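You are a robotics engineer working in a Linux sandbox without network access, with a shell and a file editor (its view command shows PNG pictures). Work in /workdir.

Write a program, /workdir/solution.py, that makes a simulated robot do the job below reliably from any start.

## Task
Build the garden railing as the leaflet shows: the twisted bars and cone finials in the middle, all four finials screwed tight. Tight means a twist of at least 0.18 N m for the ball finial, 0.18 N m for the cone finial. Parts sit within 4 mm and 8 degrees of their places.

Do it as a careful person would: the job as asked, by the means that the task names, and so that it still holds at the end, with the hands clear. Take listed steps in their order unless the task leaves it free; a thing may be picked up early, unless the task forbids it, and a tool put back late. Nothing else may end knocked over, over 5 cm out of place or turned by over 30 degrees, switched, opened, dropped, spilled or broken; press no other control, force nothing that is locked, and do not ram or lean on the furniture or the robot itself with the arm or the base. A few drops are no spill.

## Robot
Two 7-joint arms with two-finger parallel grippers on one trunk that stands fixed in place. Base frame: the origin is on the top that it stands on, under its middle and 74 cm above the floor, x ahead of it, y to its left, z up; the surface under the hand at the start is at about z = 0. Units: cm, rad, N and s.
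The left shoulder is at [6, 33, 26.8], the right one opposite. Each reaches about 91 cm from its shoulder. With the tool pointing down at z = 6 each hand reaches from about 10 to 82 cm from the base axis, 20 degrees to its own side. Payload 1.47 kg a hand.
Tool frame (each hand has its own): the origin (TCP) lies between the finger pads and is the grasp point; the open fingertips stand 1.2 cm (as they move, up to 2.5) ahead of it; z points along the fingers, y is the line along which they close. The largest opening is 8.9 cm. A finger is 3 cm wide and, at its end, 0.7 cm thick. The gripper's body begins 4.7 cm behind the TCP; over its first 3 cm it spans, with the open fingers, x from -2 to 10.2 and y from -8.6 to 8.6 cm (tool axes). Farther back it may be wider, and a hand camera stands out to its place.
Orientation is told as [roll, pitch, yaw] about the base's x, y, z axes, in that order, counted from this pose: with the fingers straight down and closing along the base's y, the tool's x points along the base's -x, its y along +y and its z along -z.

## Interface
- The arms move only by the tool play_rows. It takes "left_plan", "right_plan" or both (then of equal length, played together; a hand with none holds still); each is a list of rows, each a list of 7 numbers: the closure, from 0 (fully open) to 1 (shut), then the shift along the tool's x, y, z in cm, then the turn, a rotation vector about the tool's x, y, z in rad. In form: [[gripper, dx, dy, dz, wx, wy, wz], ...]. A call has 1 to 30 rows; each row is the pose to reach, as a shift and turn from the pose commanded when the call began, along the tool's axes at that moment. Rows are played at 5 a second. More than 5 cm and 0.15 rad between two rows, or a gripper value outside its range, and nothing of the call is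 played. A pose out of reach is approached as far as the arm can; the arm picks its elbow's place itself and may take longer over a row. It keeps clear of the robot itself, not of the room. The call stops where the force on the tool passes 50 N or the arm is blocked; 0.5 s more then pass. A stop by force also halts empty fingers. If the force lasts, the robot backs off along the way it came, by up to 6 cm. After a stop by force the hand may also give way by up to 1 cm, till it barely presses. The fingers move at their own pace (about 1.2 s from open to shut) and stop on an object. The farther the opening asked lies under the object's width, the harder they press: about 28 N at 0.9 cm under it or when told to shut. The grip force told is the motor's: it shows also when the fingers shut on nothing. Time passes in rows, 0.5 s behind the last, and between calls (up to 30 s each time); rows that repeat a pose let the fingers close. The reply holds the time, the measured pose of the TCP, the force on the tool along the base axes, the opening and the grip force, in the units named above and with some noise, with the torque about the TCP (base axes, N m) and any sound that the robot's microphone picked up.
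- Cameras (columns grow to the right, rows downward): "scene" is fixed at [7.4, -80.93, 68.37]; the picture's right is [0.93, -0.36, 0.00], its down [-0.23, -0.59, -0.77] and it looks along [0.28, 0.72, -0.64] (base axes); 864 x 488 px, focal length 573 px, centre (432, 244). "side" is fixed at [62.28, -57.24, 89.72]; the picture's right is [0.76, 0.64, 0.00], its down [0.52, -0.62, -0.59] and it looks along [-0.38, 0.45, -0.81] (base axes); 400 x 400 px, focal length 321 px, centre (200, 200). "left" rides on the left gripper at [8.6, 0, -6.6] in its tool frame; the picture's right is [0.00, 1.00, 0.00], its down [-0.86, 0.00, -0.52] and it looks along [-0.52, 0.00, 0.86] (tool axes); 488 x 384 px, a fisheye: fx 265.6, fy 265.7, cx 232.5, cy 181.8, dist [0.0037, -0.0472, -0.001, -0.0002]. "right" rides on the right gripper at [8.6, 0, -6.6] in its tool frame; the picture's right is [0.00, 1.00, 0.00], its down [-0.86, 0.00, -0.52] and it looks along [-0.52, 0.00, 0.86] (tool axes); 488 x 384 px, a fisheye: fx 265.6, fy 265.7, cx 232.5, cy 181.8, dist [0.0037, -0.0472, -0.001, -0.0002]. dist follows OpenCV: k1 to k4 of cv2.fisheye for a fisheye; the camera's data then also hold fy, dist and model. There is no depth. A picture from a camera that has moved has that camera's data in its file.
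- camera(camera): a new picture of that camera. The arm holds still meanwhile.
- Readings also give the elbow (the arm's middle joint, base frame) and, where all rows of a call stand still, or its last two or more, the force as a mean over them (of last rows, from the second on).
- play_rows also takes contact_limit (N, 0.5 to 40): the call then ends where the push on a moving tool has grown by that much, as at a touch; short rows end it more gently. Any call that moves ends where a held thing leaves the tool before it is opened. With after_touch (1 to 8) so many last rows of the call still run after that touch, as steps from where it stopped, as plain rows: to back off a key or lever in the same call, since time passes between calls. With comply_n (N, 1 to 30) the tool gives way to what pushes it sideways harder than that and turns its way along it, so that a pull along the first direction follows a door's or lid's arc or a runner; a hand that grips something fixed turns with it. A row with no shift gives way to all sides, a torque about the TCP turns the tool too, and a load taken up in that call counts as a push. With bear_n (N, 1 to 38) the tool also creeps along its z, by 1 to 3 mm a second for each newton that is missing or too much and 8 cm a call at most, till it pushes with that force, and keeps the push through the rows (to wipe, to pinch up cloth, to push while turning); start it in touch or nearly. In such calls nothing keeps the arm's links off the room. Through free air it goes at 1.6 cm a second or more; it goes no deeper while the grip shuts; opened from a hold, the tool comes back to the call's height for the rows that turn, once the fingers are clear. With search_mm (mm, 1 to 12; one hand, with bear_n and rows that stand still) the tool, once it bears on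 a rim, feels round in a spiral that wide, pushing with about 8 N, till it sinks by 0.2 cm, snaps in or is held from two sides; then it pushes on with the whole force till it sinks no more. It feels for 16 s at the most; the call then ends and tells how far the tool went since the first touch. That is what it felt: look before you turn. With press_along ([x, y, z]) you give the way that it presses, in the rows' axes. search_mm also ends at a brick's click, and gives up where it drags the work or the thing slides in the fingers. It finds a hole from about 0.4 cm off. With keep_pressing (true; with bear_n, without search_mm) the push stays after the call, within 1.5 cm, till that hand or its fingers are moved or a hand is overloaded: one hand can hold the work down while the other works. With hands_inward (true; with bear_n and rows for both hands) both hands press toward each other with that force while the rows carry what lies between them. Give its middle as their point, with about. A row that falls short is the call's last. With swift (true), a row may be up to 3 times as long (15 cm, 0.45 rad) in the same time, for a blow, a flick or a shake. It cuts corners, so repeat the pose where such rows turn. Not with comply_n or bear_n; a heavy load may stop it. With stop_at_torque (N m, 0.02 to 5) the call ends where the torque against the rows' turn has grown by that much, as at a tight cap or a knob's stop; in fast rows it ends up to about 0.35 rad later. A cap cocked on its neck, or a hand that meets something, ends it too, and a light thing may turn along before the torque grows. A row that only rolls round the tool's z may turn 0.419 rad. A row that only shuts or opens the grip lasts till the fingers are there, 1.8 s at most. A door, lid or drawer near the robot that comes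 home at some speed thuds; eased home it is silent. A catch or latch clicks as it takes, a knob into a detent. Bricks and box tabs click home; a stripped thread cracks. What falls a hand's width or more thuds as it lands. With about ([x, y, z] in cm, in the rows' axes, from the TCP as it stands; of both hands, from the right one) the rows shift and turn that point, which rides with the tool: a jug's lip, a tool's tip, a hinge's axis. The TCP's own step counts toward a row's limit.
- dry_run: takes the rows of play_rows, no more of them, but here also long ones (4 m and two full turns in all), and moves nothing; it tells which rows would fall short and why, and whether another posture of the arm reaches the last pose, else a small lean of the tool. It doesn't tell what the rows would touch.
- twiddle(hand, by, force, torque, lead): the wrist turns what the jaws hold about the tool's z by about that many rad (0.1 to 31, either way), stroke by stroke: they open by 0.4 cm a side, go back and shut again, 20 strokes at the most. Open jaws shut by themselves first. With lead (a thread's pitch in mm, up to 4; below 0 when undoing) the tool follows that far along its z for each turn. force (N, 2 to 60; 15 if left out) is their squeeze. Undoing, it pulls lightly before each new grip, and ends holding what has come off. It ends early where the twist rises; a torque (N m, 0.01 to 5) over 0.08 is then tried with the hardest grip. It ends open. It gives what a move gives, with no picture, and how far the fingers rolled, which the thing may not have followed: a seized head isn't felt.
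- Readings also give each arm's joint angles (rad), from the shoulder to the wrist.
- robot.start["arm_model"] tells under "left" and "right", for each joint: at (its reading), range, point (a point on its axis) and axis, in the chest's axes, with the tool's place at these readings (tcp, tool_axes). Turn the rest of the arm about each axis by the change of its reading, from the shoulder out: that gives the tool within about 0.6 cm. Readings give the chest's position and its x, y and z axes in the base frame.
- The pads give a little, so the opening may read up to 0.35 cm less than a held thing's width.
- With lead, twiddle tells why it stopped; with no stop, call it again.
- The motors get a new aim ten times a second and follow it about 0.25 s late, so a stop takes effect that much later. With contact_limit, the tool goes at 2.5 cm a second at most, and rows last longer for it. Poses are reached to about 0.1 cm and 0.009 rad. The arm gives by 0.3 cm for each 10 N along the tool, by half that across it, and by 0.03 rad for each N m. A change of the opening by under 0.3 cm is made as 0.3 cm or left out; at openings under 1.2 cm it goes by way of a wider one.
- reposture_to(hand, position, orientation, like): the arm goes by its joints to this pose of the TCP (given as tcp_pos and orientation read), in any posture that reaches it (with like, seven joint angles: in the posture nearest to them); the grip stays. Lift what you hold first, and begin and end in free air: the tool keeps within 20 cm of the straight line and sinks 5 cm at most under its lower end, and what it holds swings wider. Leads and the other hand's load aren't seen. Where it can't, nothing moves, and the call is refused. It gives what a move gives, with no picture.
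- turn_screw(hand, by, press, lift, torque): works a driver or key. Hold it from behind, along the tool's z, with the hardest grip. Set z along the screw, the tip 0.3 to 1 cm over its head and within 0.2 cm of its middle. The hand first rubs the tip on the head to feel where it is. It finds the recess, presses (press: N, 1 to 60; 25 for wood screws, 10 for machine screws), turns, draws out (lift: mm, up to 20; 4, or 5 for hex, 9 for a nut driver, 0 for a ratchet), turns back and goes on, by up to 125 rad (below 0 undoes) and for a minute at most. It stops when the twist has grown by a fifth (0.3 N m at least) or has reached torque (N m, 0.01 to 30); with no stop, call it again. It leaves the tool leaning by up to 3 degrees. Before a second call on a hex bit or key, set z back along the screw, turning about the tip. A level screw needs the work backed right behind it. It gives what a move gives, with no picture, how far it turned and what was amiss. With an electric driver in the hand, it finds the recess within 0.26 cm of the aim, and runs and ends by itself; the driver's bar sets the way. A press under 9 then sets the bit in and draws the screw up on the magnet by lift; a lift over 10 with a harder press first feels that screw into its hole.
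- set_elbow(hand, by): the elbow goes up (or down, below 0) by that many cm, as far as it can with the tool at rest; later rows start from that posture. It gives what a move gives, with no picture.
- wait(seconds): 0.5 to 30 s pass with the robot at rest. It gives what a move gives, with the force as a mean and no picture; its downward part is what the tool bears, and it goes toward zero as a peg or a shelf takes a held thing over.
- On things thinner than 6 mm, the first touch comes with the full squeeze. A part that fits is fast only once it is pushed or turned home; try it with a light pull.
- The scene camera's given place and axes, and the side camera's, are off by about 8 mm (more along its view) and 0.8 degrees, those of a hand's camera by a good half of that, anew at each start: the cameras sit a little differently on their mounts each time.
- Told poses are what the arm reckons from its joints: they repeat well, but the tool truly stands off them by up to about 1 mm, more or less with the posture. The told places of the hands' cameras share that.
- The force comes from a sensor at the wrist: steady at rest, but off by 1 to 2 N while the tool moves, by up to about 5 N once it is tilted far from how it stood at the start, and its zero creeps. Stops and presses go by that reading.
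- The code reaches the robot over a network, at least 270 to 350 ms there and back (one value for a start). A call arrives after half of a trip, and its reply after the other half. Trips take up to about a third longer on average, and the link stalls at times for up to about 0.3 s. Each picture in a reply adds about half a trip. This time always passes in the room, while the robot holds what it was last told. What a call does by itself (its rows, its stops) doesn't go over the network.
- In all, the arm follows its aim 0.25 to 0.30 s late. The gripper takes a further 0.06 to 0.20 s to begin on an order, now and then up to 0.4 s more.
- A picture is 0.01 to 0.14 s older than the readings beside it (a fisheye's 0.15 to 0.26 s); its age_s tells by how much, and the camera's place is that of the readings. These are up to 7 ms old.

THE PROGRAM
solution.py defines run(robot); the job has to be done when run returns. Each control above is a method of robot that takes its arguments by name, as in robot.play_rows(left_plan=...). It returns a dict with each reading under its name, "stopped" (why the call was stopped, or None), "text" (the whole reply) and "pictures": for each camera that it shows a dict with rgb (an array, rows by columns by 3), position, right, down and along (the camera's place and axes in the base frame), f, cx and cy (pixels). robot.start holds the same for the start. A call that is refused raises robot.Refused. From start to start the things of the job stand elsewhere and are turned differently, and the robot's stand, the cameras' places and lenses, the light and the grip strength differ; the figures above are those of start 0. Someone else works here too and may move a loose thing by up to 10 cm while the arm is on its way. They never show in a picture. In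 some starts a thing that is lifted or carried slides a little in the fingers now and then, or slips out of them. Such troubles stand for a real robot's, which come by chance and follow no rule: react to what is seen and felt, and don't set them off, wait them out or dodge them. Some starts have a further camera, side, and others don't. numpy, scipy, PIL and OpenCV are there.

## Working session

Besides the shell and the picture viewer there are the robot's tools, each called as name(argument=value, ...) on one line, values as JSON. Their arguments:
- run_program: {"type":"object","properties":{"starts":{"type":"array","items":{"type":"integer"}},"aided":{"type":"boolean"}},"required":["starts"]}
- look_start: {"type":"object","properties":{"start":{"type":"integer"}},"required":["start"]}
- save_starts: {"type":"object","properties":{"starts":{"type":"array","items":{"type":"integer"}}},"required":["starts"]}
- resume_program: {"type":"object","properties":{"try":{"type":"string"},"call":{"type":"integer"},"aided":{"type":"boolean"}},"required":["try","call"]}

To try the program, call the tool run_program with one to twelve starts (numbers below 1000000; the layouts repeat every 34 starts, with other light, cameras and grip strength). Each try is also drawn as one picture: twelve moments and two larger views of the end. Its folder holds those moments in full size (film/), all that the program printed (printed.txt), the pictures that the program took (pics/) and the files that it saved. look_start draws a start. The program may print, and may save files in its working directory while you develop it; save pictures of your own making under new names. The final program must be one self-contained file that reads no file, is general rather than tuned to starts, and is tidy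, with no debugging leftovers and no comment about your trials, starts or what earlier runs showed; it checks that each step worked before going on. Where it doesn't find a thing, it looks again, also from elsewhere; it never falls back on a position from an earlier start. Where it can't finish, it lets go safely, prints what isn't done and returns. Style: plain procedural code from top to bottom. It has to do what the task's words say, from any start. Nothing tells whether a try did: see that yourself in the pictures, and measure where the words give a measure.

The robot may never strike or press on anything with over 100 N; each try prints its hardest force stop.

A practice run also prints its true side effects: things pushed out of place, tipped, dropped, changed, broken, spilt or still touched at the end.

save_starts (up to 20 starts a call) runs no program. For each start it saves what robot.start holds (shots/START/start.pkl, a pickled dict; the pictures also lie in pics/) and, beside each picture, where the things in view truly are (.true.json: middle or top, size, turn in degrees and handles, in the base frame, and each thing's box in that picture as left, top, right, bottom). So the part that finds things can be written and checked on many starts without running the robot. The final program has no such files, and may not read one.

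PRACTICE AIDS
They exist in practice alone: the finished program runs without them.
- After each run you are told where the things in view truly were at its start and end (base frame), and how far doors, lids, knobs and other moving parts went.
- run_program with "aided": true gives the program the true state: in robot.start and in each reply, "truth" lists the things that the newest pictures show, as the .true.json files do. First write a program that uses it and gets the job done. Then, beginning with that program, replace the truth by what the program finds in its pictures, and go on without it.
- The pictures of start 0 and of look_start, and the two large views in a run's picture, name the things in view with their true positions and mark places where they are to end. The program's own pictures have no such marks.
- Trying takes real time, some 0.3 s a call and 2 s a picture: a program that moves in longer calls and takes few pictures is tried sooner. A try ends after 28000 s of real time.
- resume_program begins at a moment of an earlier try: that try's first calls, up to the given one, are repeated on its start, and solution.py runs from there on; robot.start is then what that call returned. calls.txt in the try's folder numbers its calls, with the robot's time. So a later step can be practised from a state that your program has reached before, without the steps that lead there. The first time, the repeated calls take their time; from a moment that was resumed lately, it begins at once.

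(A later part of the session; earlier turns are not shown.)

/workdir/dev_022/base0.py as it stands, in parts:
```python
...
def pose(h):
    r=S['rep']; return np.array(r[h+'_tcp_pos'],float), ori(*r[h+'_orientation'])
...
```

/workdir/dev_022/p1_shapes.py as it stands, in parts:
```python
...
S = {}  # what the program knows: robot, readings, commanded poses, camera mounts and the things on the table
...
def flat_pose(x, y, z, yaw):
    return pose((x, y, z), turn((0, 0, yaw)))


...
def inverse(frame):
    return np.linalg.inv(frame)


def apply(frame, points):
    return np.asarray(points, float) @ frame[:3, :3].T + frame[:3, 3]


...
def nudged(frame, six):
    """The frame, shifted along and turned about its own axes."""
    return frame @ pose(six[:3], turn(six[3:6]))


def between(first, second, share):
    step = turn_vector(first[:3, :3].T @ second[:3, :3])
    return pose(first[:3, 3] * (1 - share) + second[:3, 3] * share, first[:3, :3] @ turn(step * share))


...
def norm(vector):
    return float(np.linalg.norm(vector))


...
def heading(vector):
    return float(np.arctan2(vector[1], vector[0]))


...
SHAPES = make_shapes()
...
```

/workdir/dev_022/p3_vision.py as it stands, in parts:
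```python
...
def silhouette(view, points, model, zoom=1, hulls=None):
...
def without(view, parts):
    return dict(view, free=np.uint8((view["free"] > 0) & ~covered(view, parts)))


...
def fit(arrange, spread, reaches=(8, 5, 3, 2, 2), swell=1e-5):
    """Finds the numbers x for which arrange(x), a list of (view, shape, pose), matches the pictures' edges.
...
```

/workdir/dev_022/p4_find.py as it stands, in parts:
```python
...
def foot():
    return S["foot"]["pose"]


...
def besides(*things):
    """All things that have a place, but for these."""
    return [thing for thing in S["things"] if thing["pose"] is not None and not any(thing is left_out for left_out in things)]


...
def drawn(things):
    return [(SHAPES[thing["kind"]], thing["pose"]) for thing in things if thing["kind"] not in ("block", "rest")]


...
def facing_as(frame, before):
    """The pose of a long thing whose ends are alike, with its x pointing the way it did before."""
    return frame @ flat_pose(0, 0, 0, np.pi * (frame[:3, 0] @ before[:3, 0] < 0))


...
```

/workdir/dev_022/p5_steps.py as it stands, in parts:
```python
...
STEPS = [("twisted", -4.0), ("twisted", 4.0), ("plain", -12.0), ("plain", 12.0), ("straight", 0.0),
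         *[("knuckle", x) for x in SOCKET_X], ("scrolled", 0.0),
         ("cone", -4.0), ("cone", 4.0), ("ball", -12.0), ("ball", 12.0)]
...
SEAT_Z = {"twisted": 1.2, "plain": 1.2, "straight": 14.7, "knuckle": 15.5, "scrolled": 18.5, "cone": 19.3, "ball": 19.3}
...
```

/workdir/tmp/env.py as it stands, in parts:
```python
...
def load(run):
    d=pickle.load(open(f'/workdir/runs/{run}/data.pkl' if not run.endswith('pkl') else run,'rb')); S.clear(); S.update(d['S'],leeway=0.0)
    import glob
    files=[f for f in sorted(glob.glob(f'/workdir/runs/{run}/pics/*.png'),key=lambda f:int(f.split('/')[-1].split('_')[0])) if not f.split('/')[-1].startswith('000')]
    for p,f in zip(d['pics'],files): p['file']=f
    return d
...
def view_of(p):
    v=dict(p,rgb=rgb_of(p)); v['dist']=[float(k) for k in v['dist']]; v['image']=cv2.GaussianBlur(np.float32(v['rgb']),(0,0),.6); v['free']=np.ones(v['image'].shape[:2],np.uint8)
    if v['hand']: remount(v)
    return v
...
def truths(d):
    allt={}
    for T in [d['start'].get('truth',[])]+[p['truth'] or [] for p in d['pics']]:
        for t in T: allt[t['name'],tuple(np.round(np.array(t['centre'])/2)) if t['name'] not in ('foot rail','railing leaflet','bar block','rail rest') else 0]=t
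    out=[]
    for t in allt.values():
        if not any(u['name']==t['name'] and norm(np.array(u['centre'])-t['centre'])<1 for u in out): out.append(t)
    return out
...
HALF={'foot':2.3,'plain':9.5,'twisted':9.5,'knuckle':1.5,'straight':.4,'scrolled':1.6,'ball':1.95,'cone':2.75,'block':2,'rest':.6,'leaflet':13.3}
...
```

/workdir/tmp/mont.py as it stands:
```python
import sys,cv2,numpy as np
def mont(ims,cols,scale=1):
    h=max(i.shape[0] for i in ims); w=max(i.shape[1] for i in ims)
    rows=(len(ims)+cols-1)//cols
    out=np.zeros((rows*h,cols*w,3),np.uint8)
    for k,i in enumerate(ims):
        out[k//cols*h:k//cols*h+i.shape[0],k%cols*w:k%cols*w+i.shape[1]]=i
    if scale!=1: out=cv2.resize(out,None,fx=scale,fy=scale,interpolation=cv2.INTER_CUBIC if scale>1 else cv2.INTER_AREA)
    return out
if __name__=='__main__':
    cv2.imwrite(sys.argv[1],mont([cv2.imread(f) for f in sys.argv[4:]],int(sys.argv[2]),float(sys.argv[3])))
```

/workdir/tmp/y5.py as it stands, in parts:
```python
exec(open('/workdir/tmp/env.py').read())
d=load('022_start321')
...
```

View /workdir/tmp/a.png

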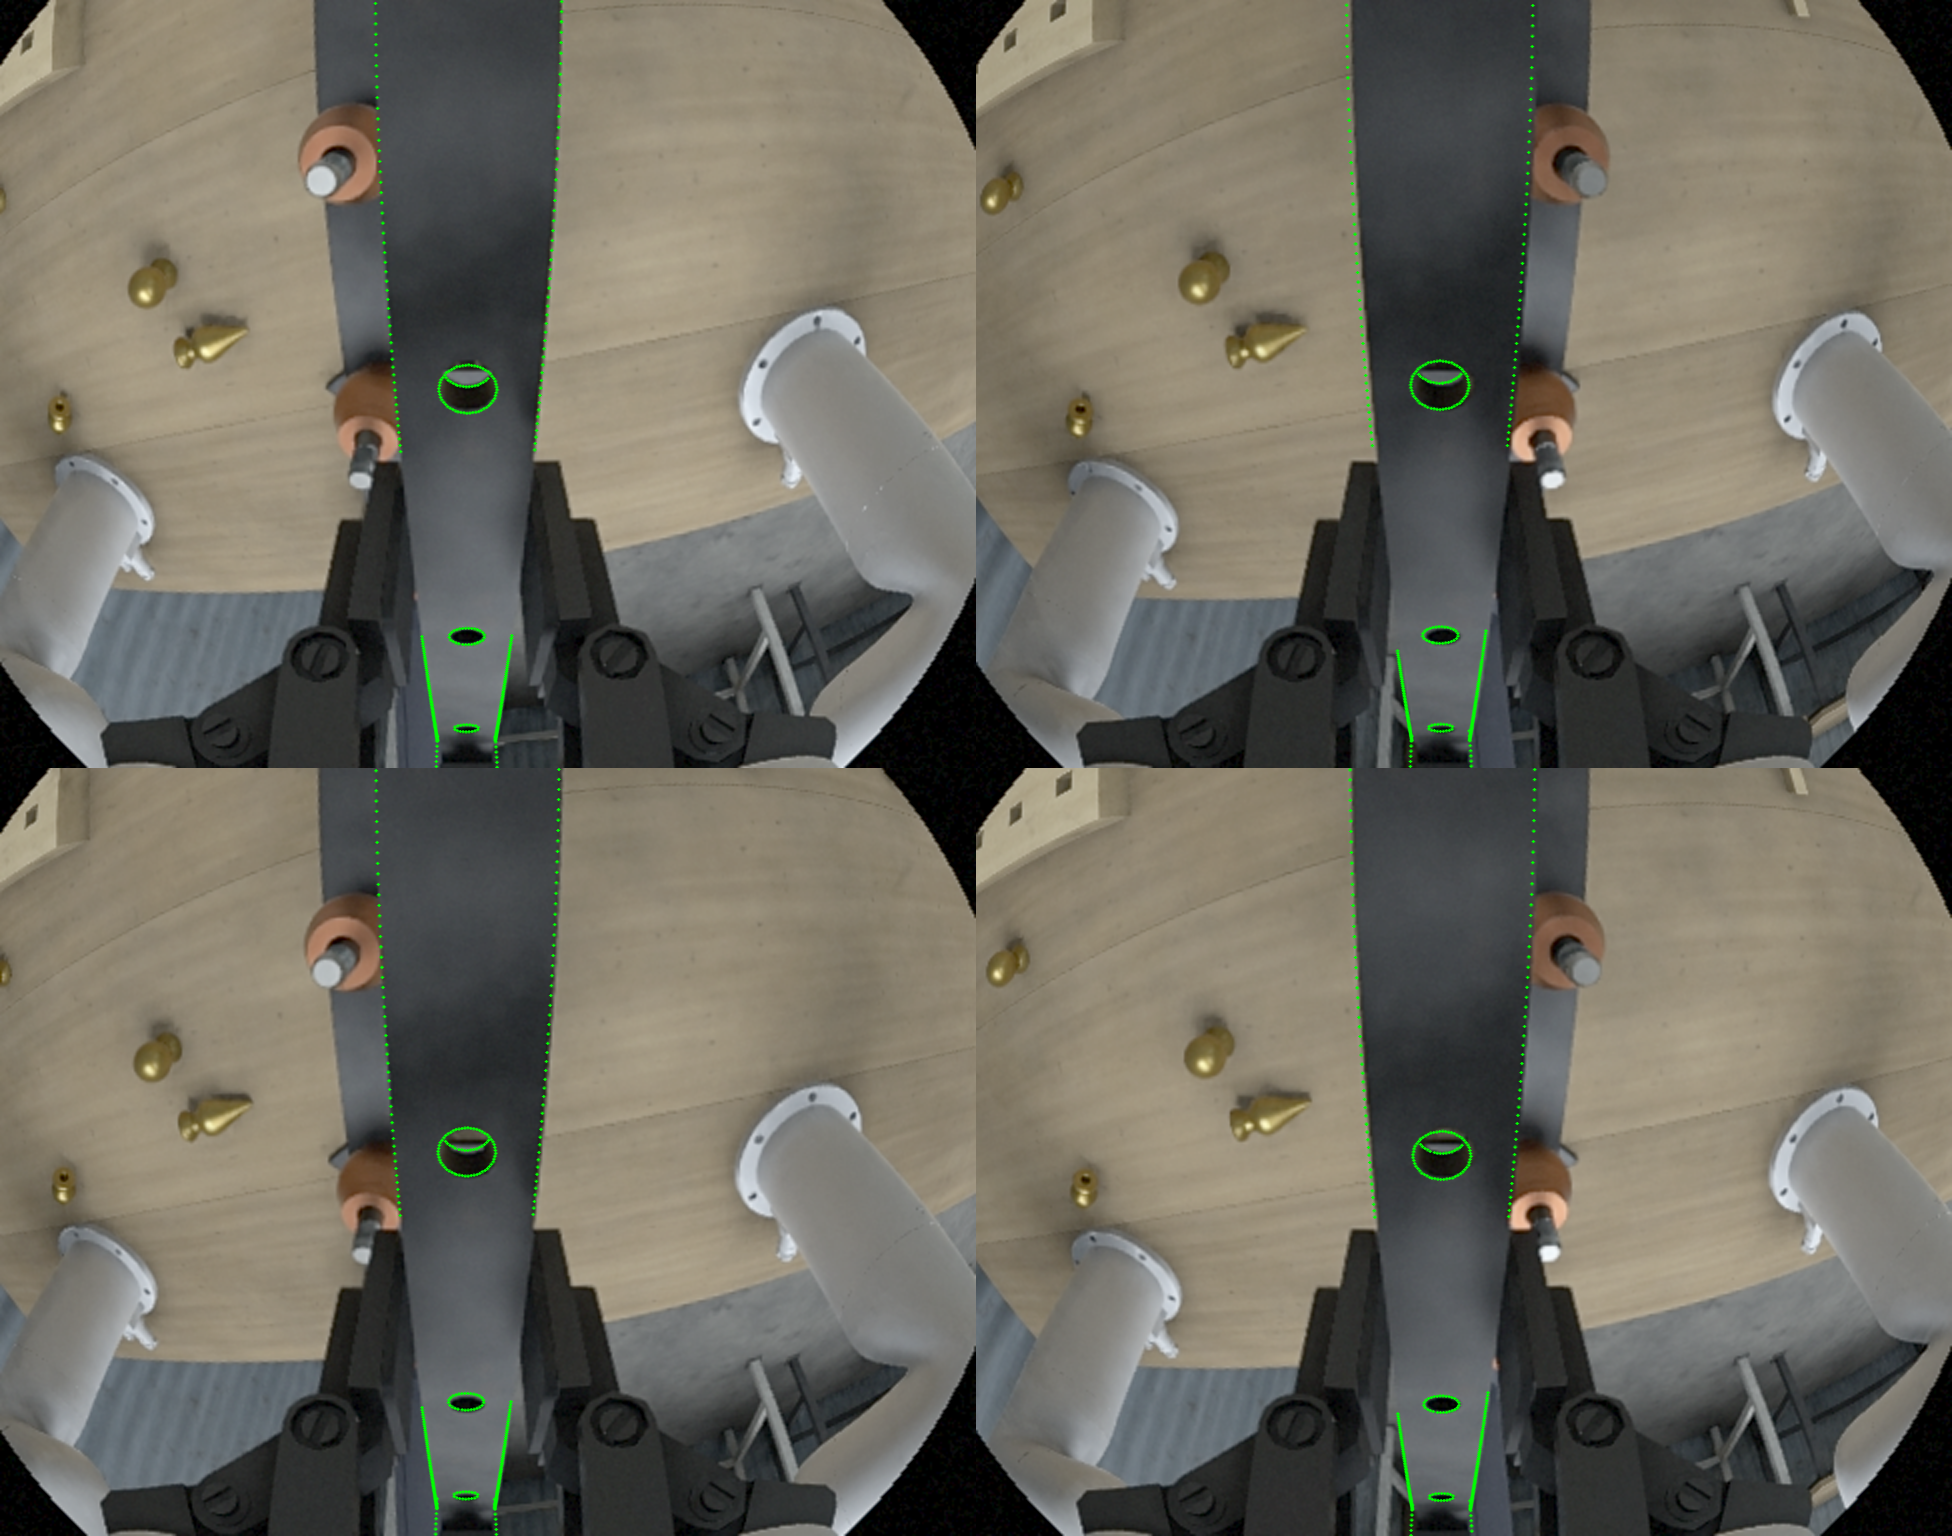

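```bash
cd /workdir && cat > tmp/rails.py <<'E'
exec(open('/workdir/tmp/env.py').read())
import glob,os
def cases(pattern):
    for r in sorted(sum([glob.glob(p) for p in pattern.split(',')],[])):
        run=os.path.basename(r)
        try: d=load(run)
        except Exception: continue
        P=d['pics']; final=list(S['things']); f0=foot().copy(); done=set()
        for k in range(len(P)-1):
            kind=P[k]['label'][4:]
            if P[k]['label'] in('put straight','put scrolled') and P[k+1]['label']==P[k]['label'] and P[k]['gap']>2 and P[k+1]['gap']>2 and k not in done and sum(P[j]['label']==P[k]['label'] for j in done)<4:
                if norm(P[k]['tool'][:3,3]-P[k+1]['tool'][:3,3])<5 or abs(P[k]['tool'][2,3]-P[k+1]['tool'][2,3])>.5: continue
                done|={k,k+1}; H=[]
                for p in P[k:k+2]:
                    t=[t for t in p['truth'] or [] if t['name']==kind+' rail']
                    if not t or t[0]['tilt']>1: break
                    t=t[0]; fr=flat_pose(*t['centre'][:2],t['centre'][2]-HALF[kind],heading(-p['tool'][:2,0])); H.append(inverse(p['tool'])@fr)
                tf=[t for t in P[k]['truth'] or [] if t['name']=='foot rail']
                if len(H)<2 or not tf: continue
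                n=[a for a,_ in STEPS].index(kind)
                S['foot']['pose']=facing_as(flat_pose(*tf[0]['centre'][:2],0,np.radians(tf[0]['yaw'])),f0)
                S['things']=[S['foot']]+[{'kind':a,'pose':foot()@flat_pose(x,0,SEAT_Z[a],0)} for a,x in STEPS[:n]]+[t for t in final if t['kind'] in('block','leaflet','rest')]
                yield run,k,kind,between(*H,.5),[view_of(p) for p in P[k:k+2]]
E
cat > tmp/r1.py <<'E'
exec(open('/workdir/tmp/rails.py').read())
def est(kind,base,views,unmask,depth,pitch=0.05):
    model=SHAPES[kind]; V=[]
    for v in views:
        w=without(v,drawn(besides()))
        if unmask:
            own=cv2.erode(silhouette(v,apply(v['tool']@base,model['points']),model),np.ones((9,9),np.uint8))
            w=dict(w,free=w['free']|(own&v['free']))
        V.append(w)
    about=base@pose((0,0,.4)); back=pose((0,0,-.4))
    x,q=fit(lambda x:[(v,model,v['tool']@nudged(about,x)@back) for v in V],(0.3,0.3,depth,0.01,pitch,0.01),swell=model['swell'])
    return nudged(about,x)@back,q
R={}
for run,k,kind,H,views in cases(sys.argv[1]):
    out=[]
    for unmask in (0,1):
        for depth,dz in ((1e-4,0),(1e-4,-.12),(0.1,-.12),(0.3,0.3)):
            e,q=est(kind,H@pose((0.1,0,dz)),views,unmask,depth); err=(inverse(H)@e)[:3,3]
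            R.setdefault((unmask,depth,dz),[]).append((*err,q)); out.append('%5.2f/%5.2f q%.1f'%(err[0],err[2],q))
    print(run[1:3],run[9:],k,kind[:3],' '.join(out[:4]),'|',' '.join(out[4:]),flush=True)
for key,v in R.items():
    v=np.array(v); print(key,'mean',v.mean(0).round(3),'rms',np.sqrt((v[:,:3]**2).mean(0)).round(3),'max',abs(v[:,:3]).max(0).round(2))
E
(timeout 560 python3 tmp/r1.py 'runs/021_*' > tmp/o1.txt 2>&1 &) ; timeout 560 python3 tmp/r1.py 'runs/022_*' > tmp/o2.txt 2>&1; sleep 8; cat tmp/o2.txt; tail -8 tmp/o1.txt
```

```text
22 306 58 str  0.15/ 0.00 q0.9  0.17/-0.12 q0.9  0.15/-0.02 q0.9  0.12/ 0.09 q0.9 |  0.17/ 0.00 q0.9  0.26/-0.12 q0.7  0.13/ 0.05 q0.9  0.12/ 0.06 q0.9
22 306 84 scr -0.01/ 0.00 q0.9  0.01/-0.12 q1.0  0.00/-0.07 q1.0 -0.01/-0.00 q0.9 | -0.02/ 0.00 q0.9  0.07/-0.12 q0.9 -0.01/-0.01 q0.9 -0.01/-0.00 q0.9
22 309 55 str -0.07/ 0.00 q0.5  0.02/-0.12 q0.5 -0.04/-0.05 q0.5 -0.04/-0.04 q0.5 | -0.05/ 0.00 q0.5  0.04/-0.12 q0.5 -0.02/-0.05 q0.5 -0.03/-0.04 q0.5
22 309 108 scr  0.02/ 0.00 q0.9  0.06/-0.12 q0.8  0.01/-0.01 q0.9 -0.01/ 0.12 q0.9 |  0.05/ 0.00 q0.8  0.15/-0.12 q0.7 -0.00/ 0.07 q0.9 -0.01/ 0.08 q0.9
22 312 53 str -0.02/ 0.00 q0.8  0.09/-0.12 q0.7 -0.07/ 0.07 q0.8 -0.08/ 0.07 q0.8 | -0.02/ 0.00 q0.8  0.09/-0.12 q0.7 -0.07/ 0.07 q0.8 -0.08/ 0.07 q0.8
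22 312 123 scr  0.01/ 0.00 q0.9  0.09/-0.12 q0.9  0.07/-0.07 q0.9  0.06/-0.07 q0.9 |  0.00/ 0.00 q0.9  0.09/-0.12 q0.9  0.06/-0.08 q0.9  0.06/-0.07 q0.9
22 316 75 str  0.05/ 0.00 q0.9  0.21/-0.12 q0.8 -0.07/ 0.15 q1.0 -0.08/ 0.16 q1.0 |  0.06/ 0.00 q0.9  0.16/-0.12 q0.8 -0.06/ 0.15 q1.0 -0.07/ 0.16 q1.0
22 316 77 str  0.07/ 0.00 q0.9  0.23/-0.12 q0.9 -0.09/ 0.13 q1.0 -0.12/ 0.15 q1.0 |  0.01/ 0.00 q0.8  0.11/-0.12 q0.7 -0.11/ 0.13 q0.9 -0.13/ 0.15 q0.9
22 316 121 scr  0.03/ 0.00 q0.8  0.16/-0.12 q0.8 -0.10/ 0.14 q0.9 -0.11/ 0.15 q0.9 |  0.01/ 0.00 q0.8  0.11/-0.12 q0.7 -0.10/ 0.13 q0.9 -0.11/ 0.14 q0.9
22 321 123 str -0.02/ 0.00 q0.5  0.11/-0.12 q0.4 -0.02/ 0.01 q0.5 -0.03/ 0.01 q0.5 | -0.02/ 0.00 q0.5  0.09/-0.12 q0.4 -0.03/ 0.01 q0.5 -0.04/ 0.02 q0.5
22 321 167 scr  0.03/ 0.00 q0.4  0.22/-0.12 q0.3  0.05/-0.01 q0.4  0.03/-0.00 q0.4 |  0.00/ 0.00 q0.5  0.11/-0.12 q0.4  0.00/-0.00 q0.5 -0.00/ 0.01 q0.5
22 321 169 scr  0.05/ 0.00 q0.4  0.17/-0.12 q0.3 -0.04/ 0.08 q0.5 -0.05/ 0.09 q0.4 |  0.04/ 0.00 q0.5  0.16/-0.12 q0.4 -0.03/ 0.08 q0.5 -0.04/ 0.08 q0.5
22 322 55 str -0.12/ 0.00 q0.9 -0.10/-0.12 q0.9 -0.11/-0.03 q0.9 -0.12/ 0.11 q0.9 | -0.02/ 0.00 q0.8  0.08/-0.12 q0.7 -0.10/ 0.09 q0.9 -0.11/ 0.10 q0.9
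22 322 81 scr  0.05/ 0.00 q0.8  0.08/-0.12 q0.9  0.07/-0.10 q0.9  0.06/-0.04 q0.9 |  0.03/ 0.00 q0.8  0.11/-0.12 q0.8  0.07/-0.07 q0.8  0.07/-0.06 q0.8
22 323 56 str  0.01/ 0.00 q0.8  0.11/-0.12 q0.8 -0.12/ 0.16 q0.9 -0.13/ 0.17 q0.9 |  0.00/ 0.00 q0.8  0.11/-0.12 q0.8 -0.12/ 0.15 q0.9 -0.13/ 0.17 q0.9
22 323 82 scr  0.22/ 0.00 q0.7  0.31/-0.12 q0.6  0.12/ 0.14 q0.8  0.10/ 0.16 q0.8 |  0.24/ 0.00 q0.7  0.34/-0.12 q0.6  0.13/ 0.14 q0.8  0.12/ 0.16 q0.8
22 324 55 str  0.22/ 0.00 q1.0  0.33/-0.12 q0.9  0.15/ 0.05 q1.0  0.12/ 0.07 q1.0 |  0.15/ 0.00 q0.9  0.25/-0.12 q0.8  0.10/ 0.06 q0.9  0.09/ 0.07 q0.9
22 324 85 scr  0.25/ 0.00 q0.8  0.38/-0.12 q0.8  0.09/ 0.14 q1.0  0.06/ 0.16 q1.0 |  0.18/ 0.00 q0.8  0.29/-0.12 q0.7  0.05/ 0.14 q0.9  0.03/ 0.16 q0.9
22 325 56 str -0.04/ 0.00 q0.9 -0.02/-0.12 q0.9 -0.03/-0.07 q0.9 -0.04/ 0.03 q0.9 | -0.00/ 0.00 q0.8  0.11/-0.12 q0.7 -0.04/ 0.05 q0.8 -0.05/ 0.06 q0.8
22 325 108 scr  0.05/ 0.00 q0.6  0.14/-0.12 q0.7  0.11/-0.07 q0.7  0.10/-0.07 q0.7 |  0.05/ 0.00 q0.6  0.15/-0.12 q0.6  0.11/-0.07 q0.7  0.10/-0.07 q0.7
22 326 55 str  0.04/ 0.00 q0.9  0.13/-0.12 q0.8  0.03/ 0.02 q0.9  0.02/ 0.03 q0.9 |  0.04/ 0.00 q0.9  0.13/-0.12 q0.8  0.02/ 0.02 q0.9  0.02/ 0.03 q0.9
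22 326 81 scr  0.12/ 0.00 q0.7  0.20/-0.12 q0.7  0.02/ 0.11 q0.8  0.00/ 0.13 q0.8 |  0.12/ 0.00 q0.8  0.22/-0.12 q0.7  0.05/ 0.10 q0.8  0.03/ 0.12 q0.8
(0, 0.0001, 0) mean [ 0.05  -0.001  0.     0.773] rms [0.102 0.05  0.   ] max [0.25 0.17 0.  ]
(0, 0.0001, -0.12) mean [ 0.141  0.003 -0.12   0.735] rms [0.18  0.056 0.12 ] max [0.38 0.19 0.12]
(0, 0.1, -0.12) mean [ 0.008 -0.003  0.031  0.812] rms [0.083 0.043 0.091] max [0.15 0.15 0.16]
(0, 0.3, 0.3) mean [-0.007 -0.002  0.067  0.812] rms [0.081 0.042 0.103] max [0.13 0.14 0.17]
(1, 0.0001, 0) mean [ 0.046 -0.003  0.     0.758] rms [0.089 0.049 0.   ] max [0.24 0.17 0.  ]
(1, 0.0001, -0.12) mean [ 0.147 -0.004 -0.12   0.684] rms [0.165 0.058 0.12 ] max [0.34 0.19 0.12]
(1, 0.1, -0.12) mean [ 0.001 -0.003  0.052  0.796] rms [0.077 0.043 0.09 ] max [0.13 0.15 0.15]
(1, 0.3, 0.3) mean [-0.008 -0.003  0.063  0.797] rms [0.078 0.042 0.1  ] max [0.13 0.14 0.17]
(0, 0.0001, 0) mean [0.075 0.017 0.    0.729] rms [0.124 0.066 0.   ] max [0.29 0.17 0.  ]
(0, 0.0001, -0.12) mean [ 0.146  0.017 -0.12   0.686] rms [0.189 0.07  0.12 ] max [0.4  0.16 0.12]
(0, 0.1, -0.12) mean [0.035 0.015 0.026 0.761] rms [0.07  0.058 0.095] max [0.15 0.16 0.19]
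(0, 0.3, 0.3) mean [0.02  0.016 0.063 0.766] rms [0.063 0.058 0.11 ] max [0.13 0.16 0.25]
(1, 0.0001, 0) mean [0.072 0.019 0.    0.706] rms [0.128 0.069 0.   ] max [0.32 0.19 0.  ]
(1, 0.0001, -0.12) mean [ 0.165  0.018 -0.12   0.621] rms [0.196 0.073 0.12 ] max [0.41 0.16 0.12]
(1, 0.1, -0.12) mean [0.028 0.018 0.052 0.737] rms [0.08  0.063 0.083] max [0.17 0.17 0.18]
(1, 0.3, 0.3) mean [0.03  0.017 0.069 0.723] rms [0.086 0.061 0.106] max [0.27 0.17 0.24]
```

```bash
cd /workdir && ls && wc -l dev/*.py && cat dev/build.sh && cat dev/final.py && cat tmp/ed.py
```

```text
data
dev
dev_016
dev_017
dev_018
dev_019
dev_020
dev_021
dev_022
pics
runs
shots
solution.py
start0
tmp
    26 dev/base0.py
    45 dev/base1.py
    43 dev/e1.py
    30 dev/e10.py
    49 dev/e2.py
    41 dev/e3.py
    19 dev/e4.py
    49 dev/e5.py
    40 dev/e6.py
    40 dev/e7.py
    50 dev/e8.py
    44 dev/e9.py
    36 dev/exp_common.py
    14 dev/final.py
    41 dev/hooks.py
   232 dev/p1_shapes.py
   422 dev/p2_motion.py
   206 dev/p3_vision.py
   753 dev/p4_find.py
   925 dev/p5_steps.py
   106 dev/vis0.py
  3211 total
#!/bin/bash
cd /workdir/dev; cat p1_shapes.py p2_motion.py p3_vision.py hooks.py p4_find.py p5_steps.py "$@" > ../solution.py
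"""Writes the final solution (dev statements removed) to the given path."""
import ast, sys
src = "".join(open(f"/workdir/dev/{n}").read() for n in ("p1_shapes.py", "p2_motion.py", "p3_vision.py", "p4_find.py", "p5_steps.py"))
DEV = {"debug", "debug_move", "say", "label", "tr", "dev_count", "dev_save"}
drop = set()
for node in ast.walk(ast.parse(src)):
    if isinstance(node, ast.Expr):
        value = node.value.body if isinstance(node.value, ast.IfExp) else node.value
        if isinstance(value, ast.Call) and getattr(value.func, "id", "") in DEV:
            drop |= set(range(node.lineno, node.end_lineno + 1))
out = "".join(line for k, line in enumerate(src.splitlines(True), 1) if k not in drop)
out = out.replace("    robot = Spy(robot)\n", "").replace("    finally:\n", "")
ast.parse(out)
open(sys.argv[1], "w").write(out)
def sub(p, pairs):
    s=open(p).read()
    for a,b in pairs:
        assert s.count(a)==1,(p,a,s.count(a))
        s=s.replace(a,b)
    open(p,'w').write(s)
def between(p,a,b,new):
    s=open(p).read(); i=s.index(a); j=s.index(b,i); open(p,'w').write(s[:i]+new+s[j:])
P1,P2,P3,P4,P5=['/workdir/dev/'+n for n in ('p1_shapes.py','p2_motion.py','p3_vision.py','p4_find.py','p5_steps.py')]
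```

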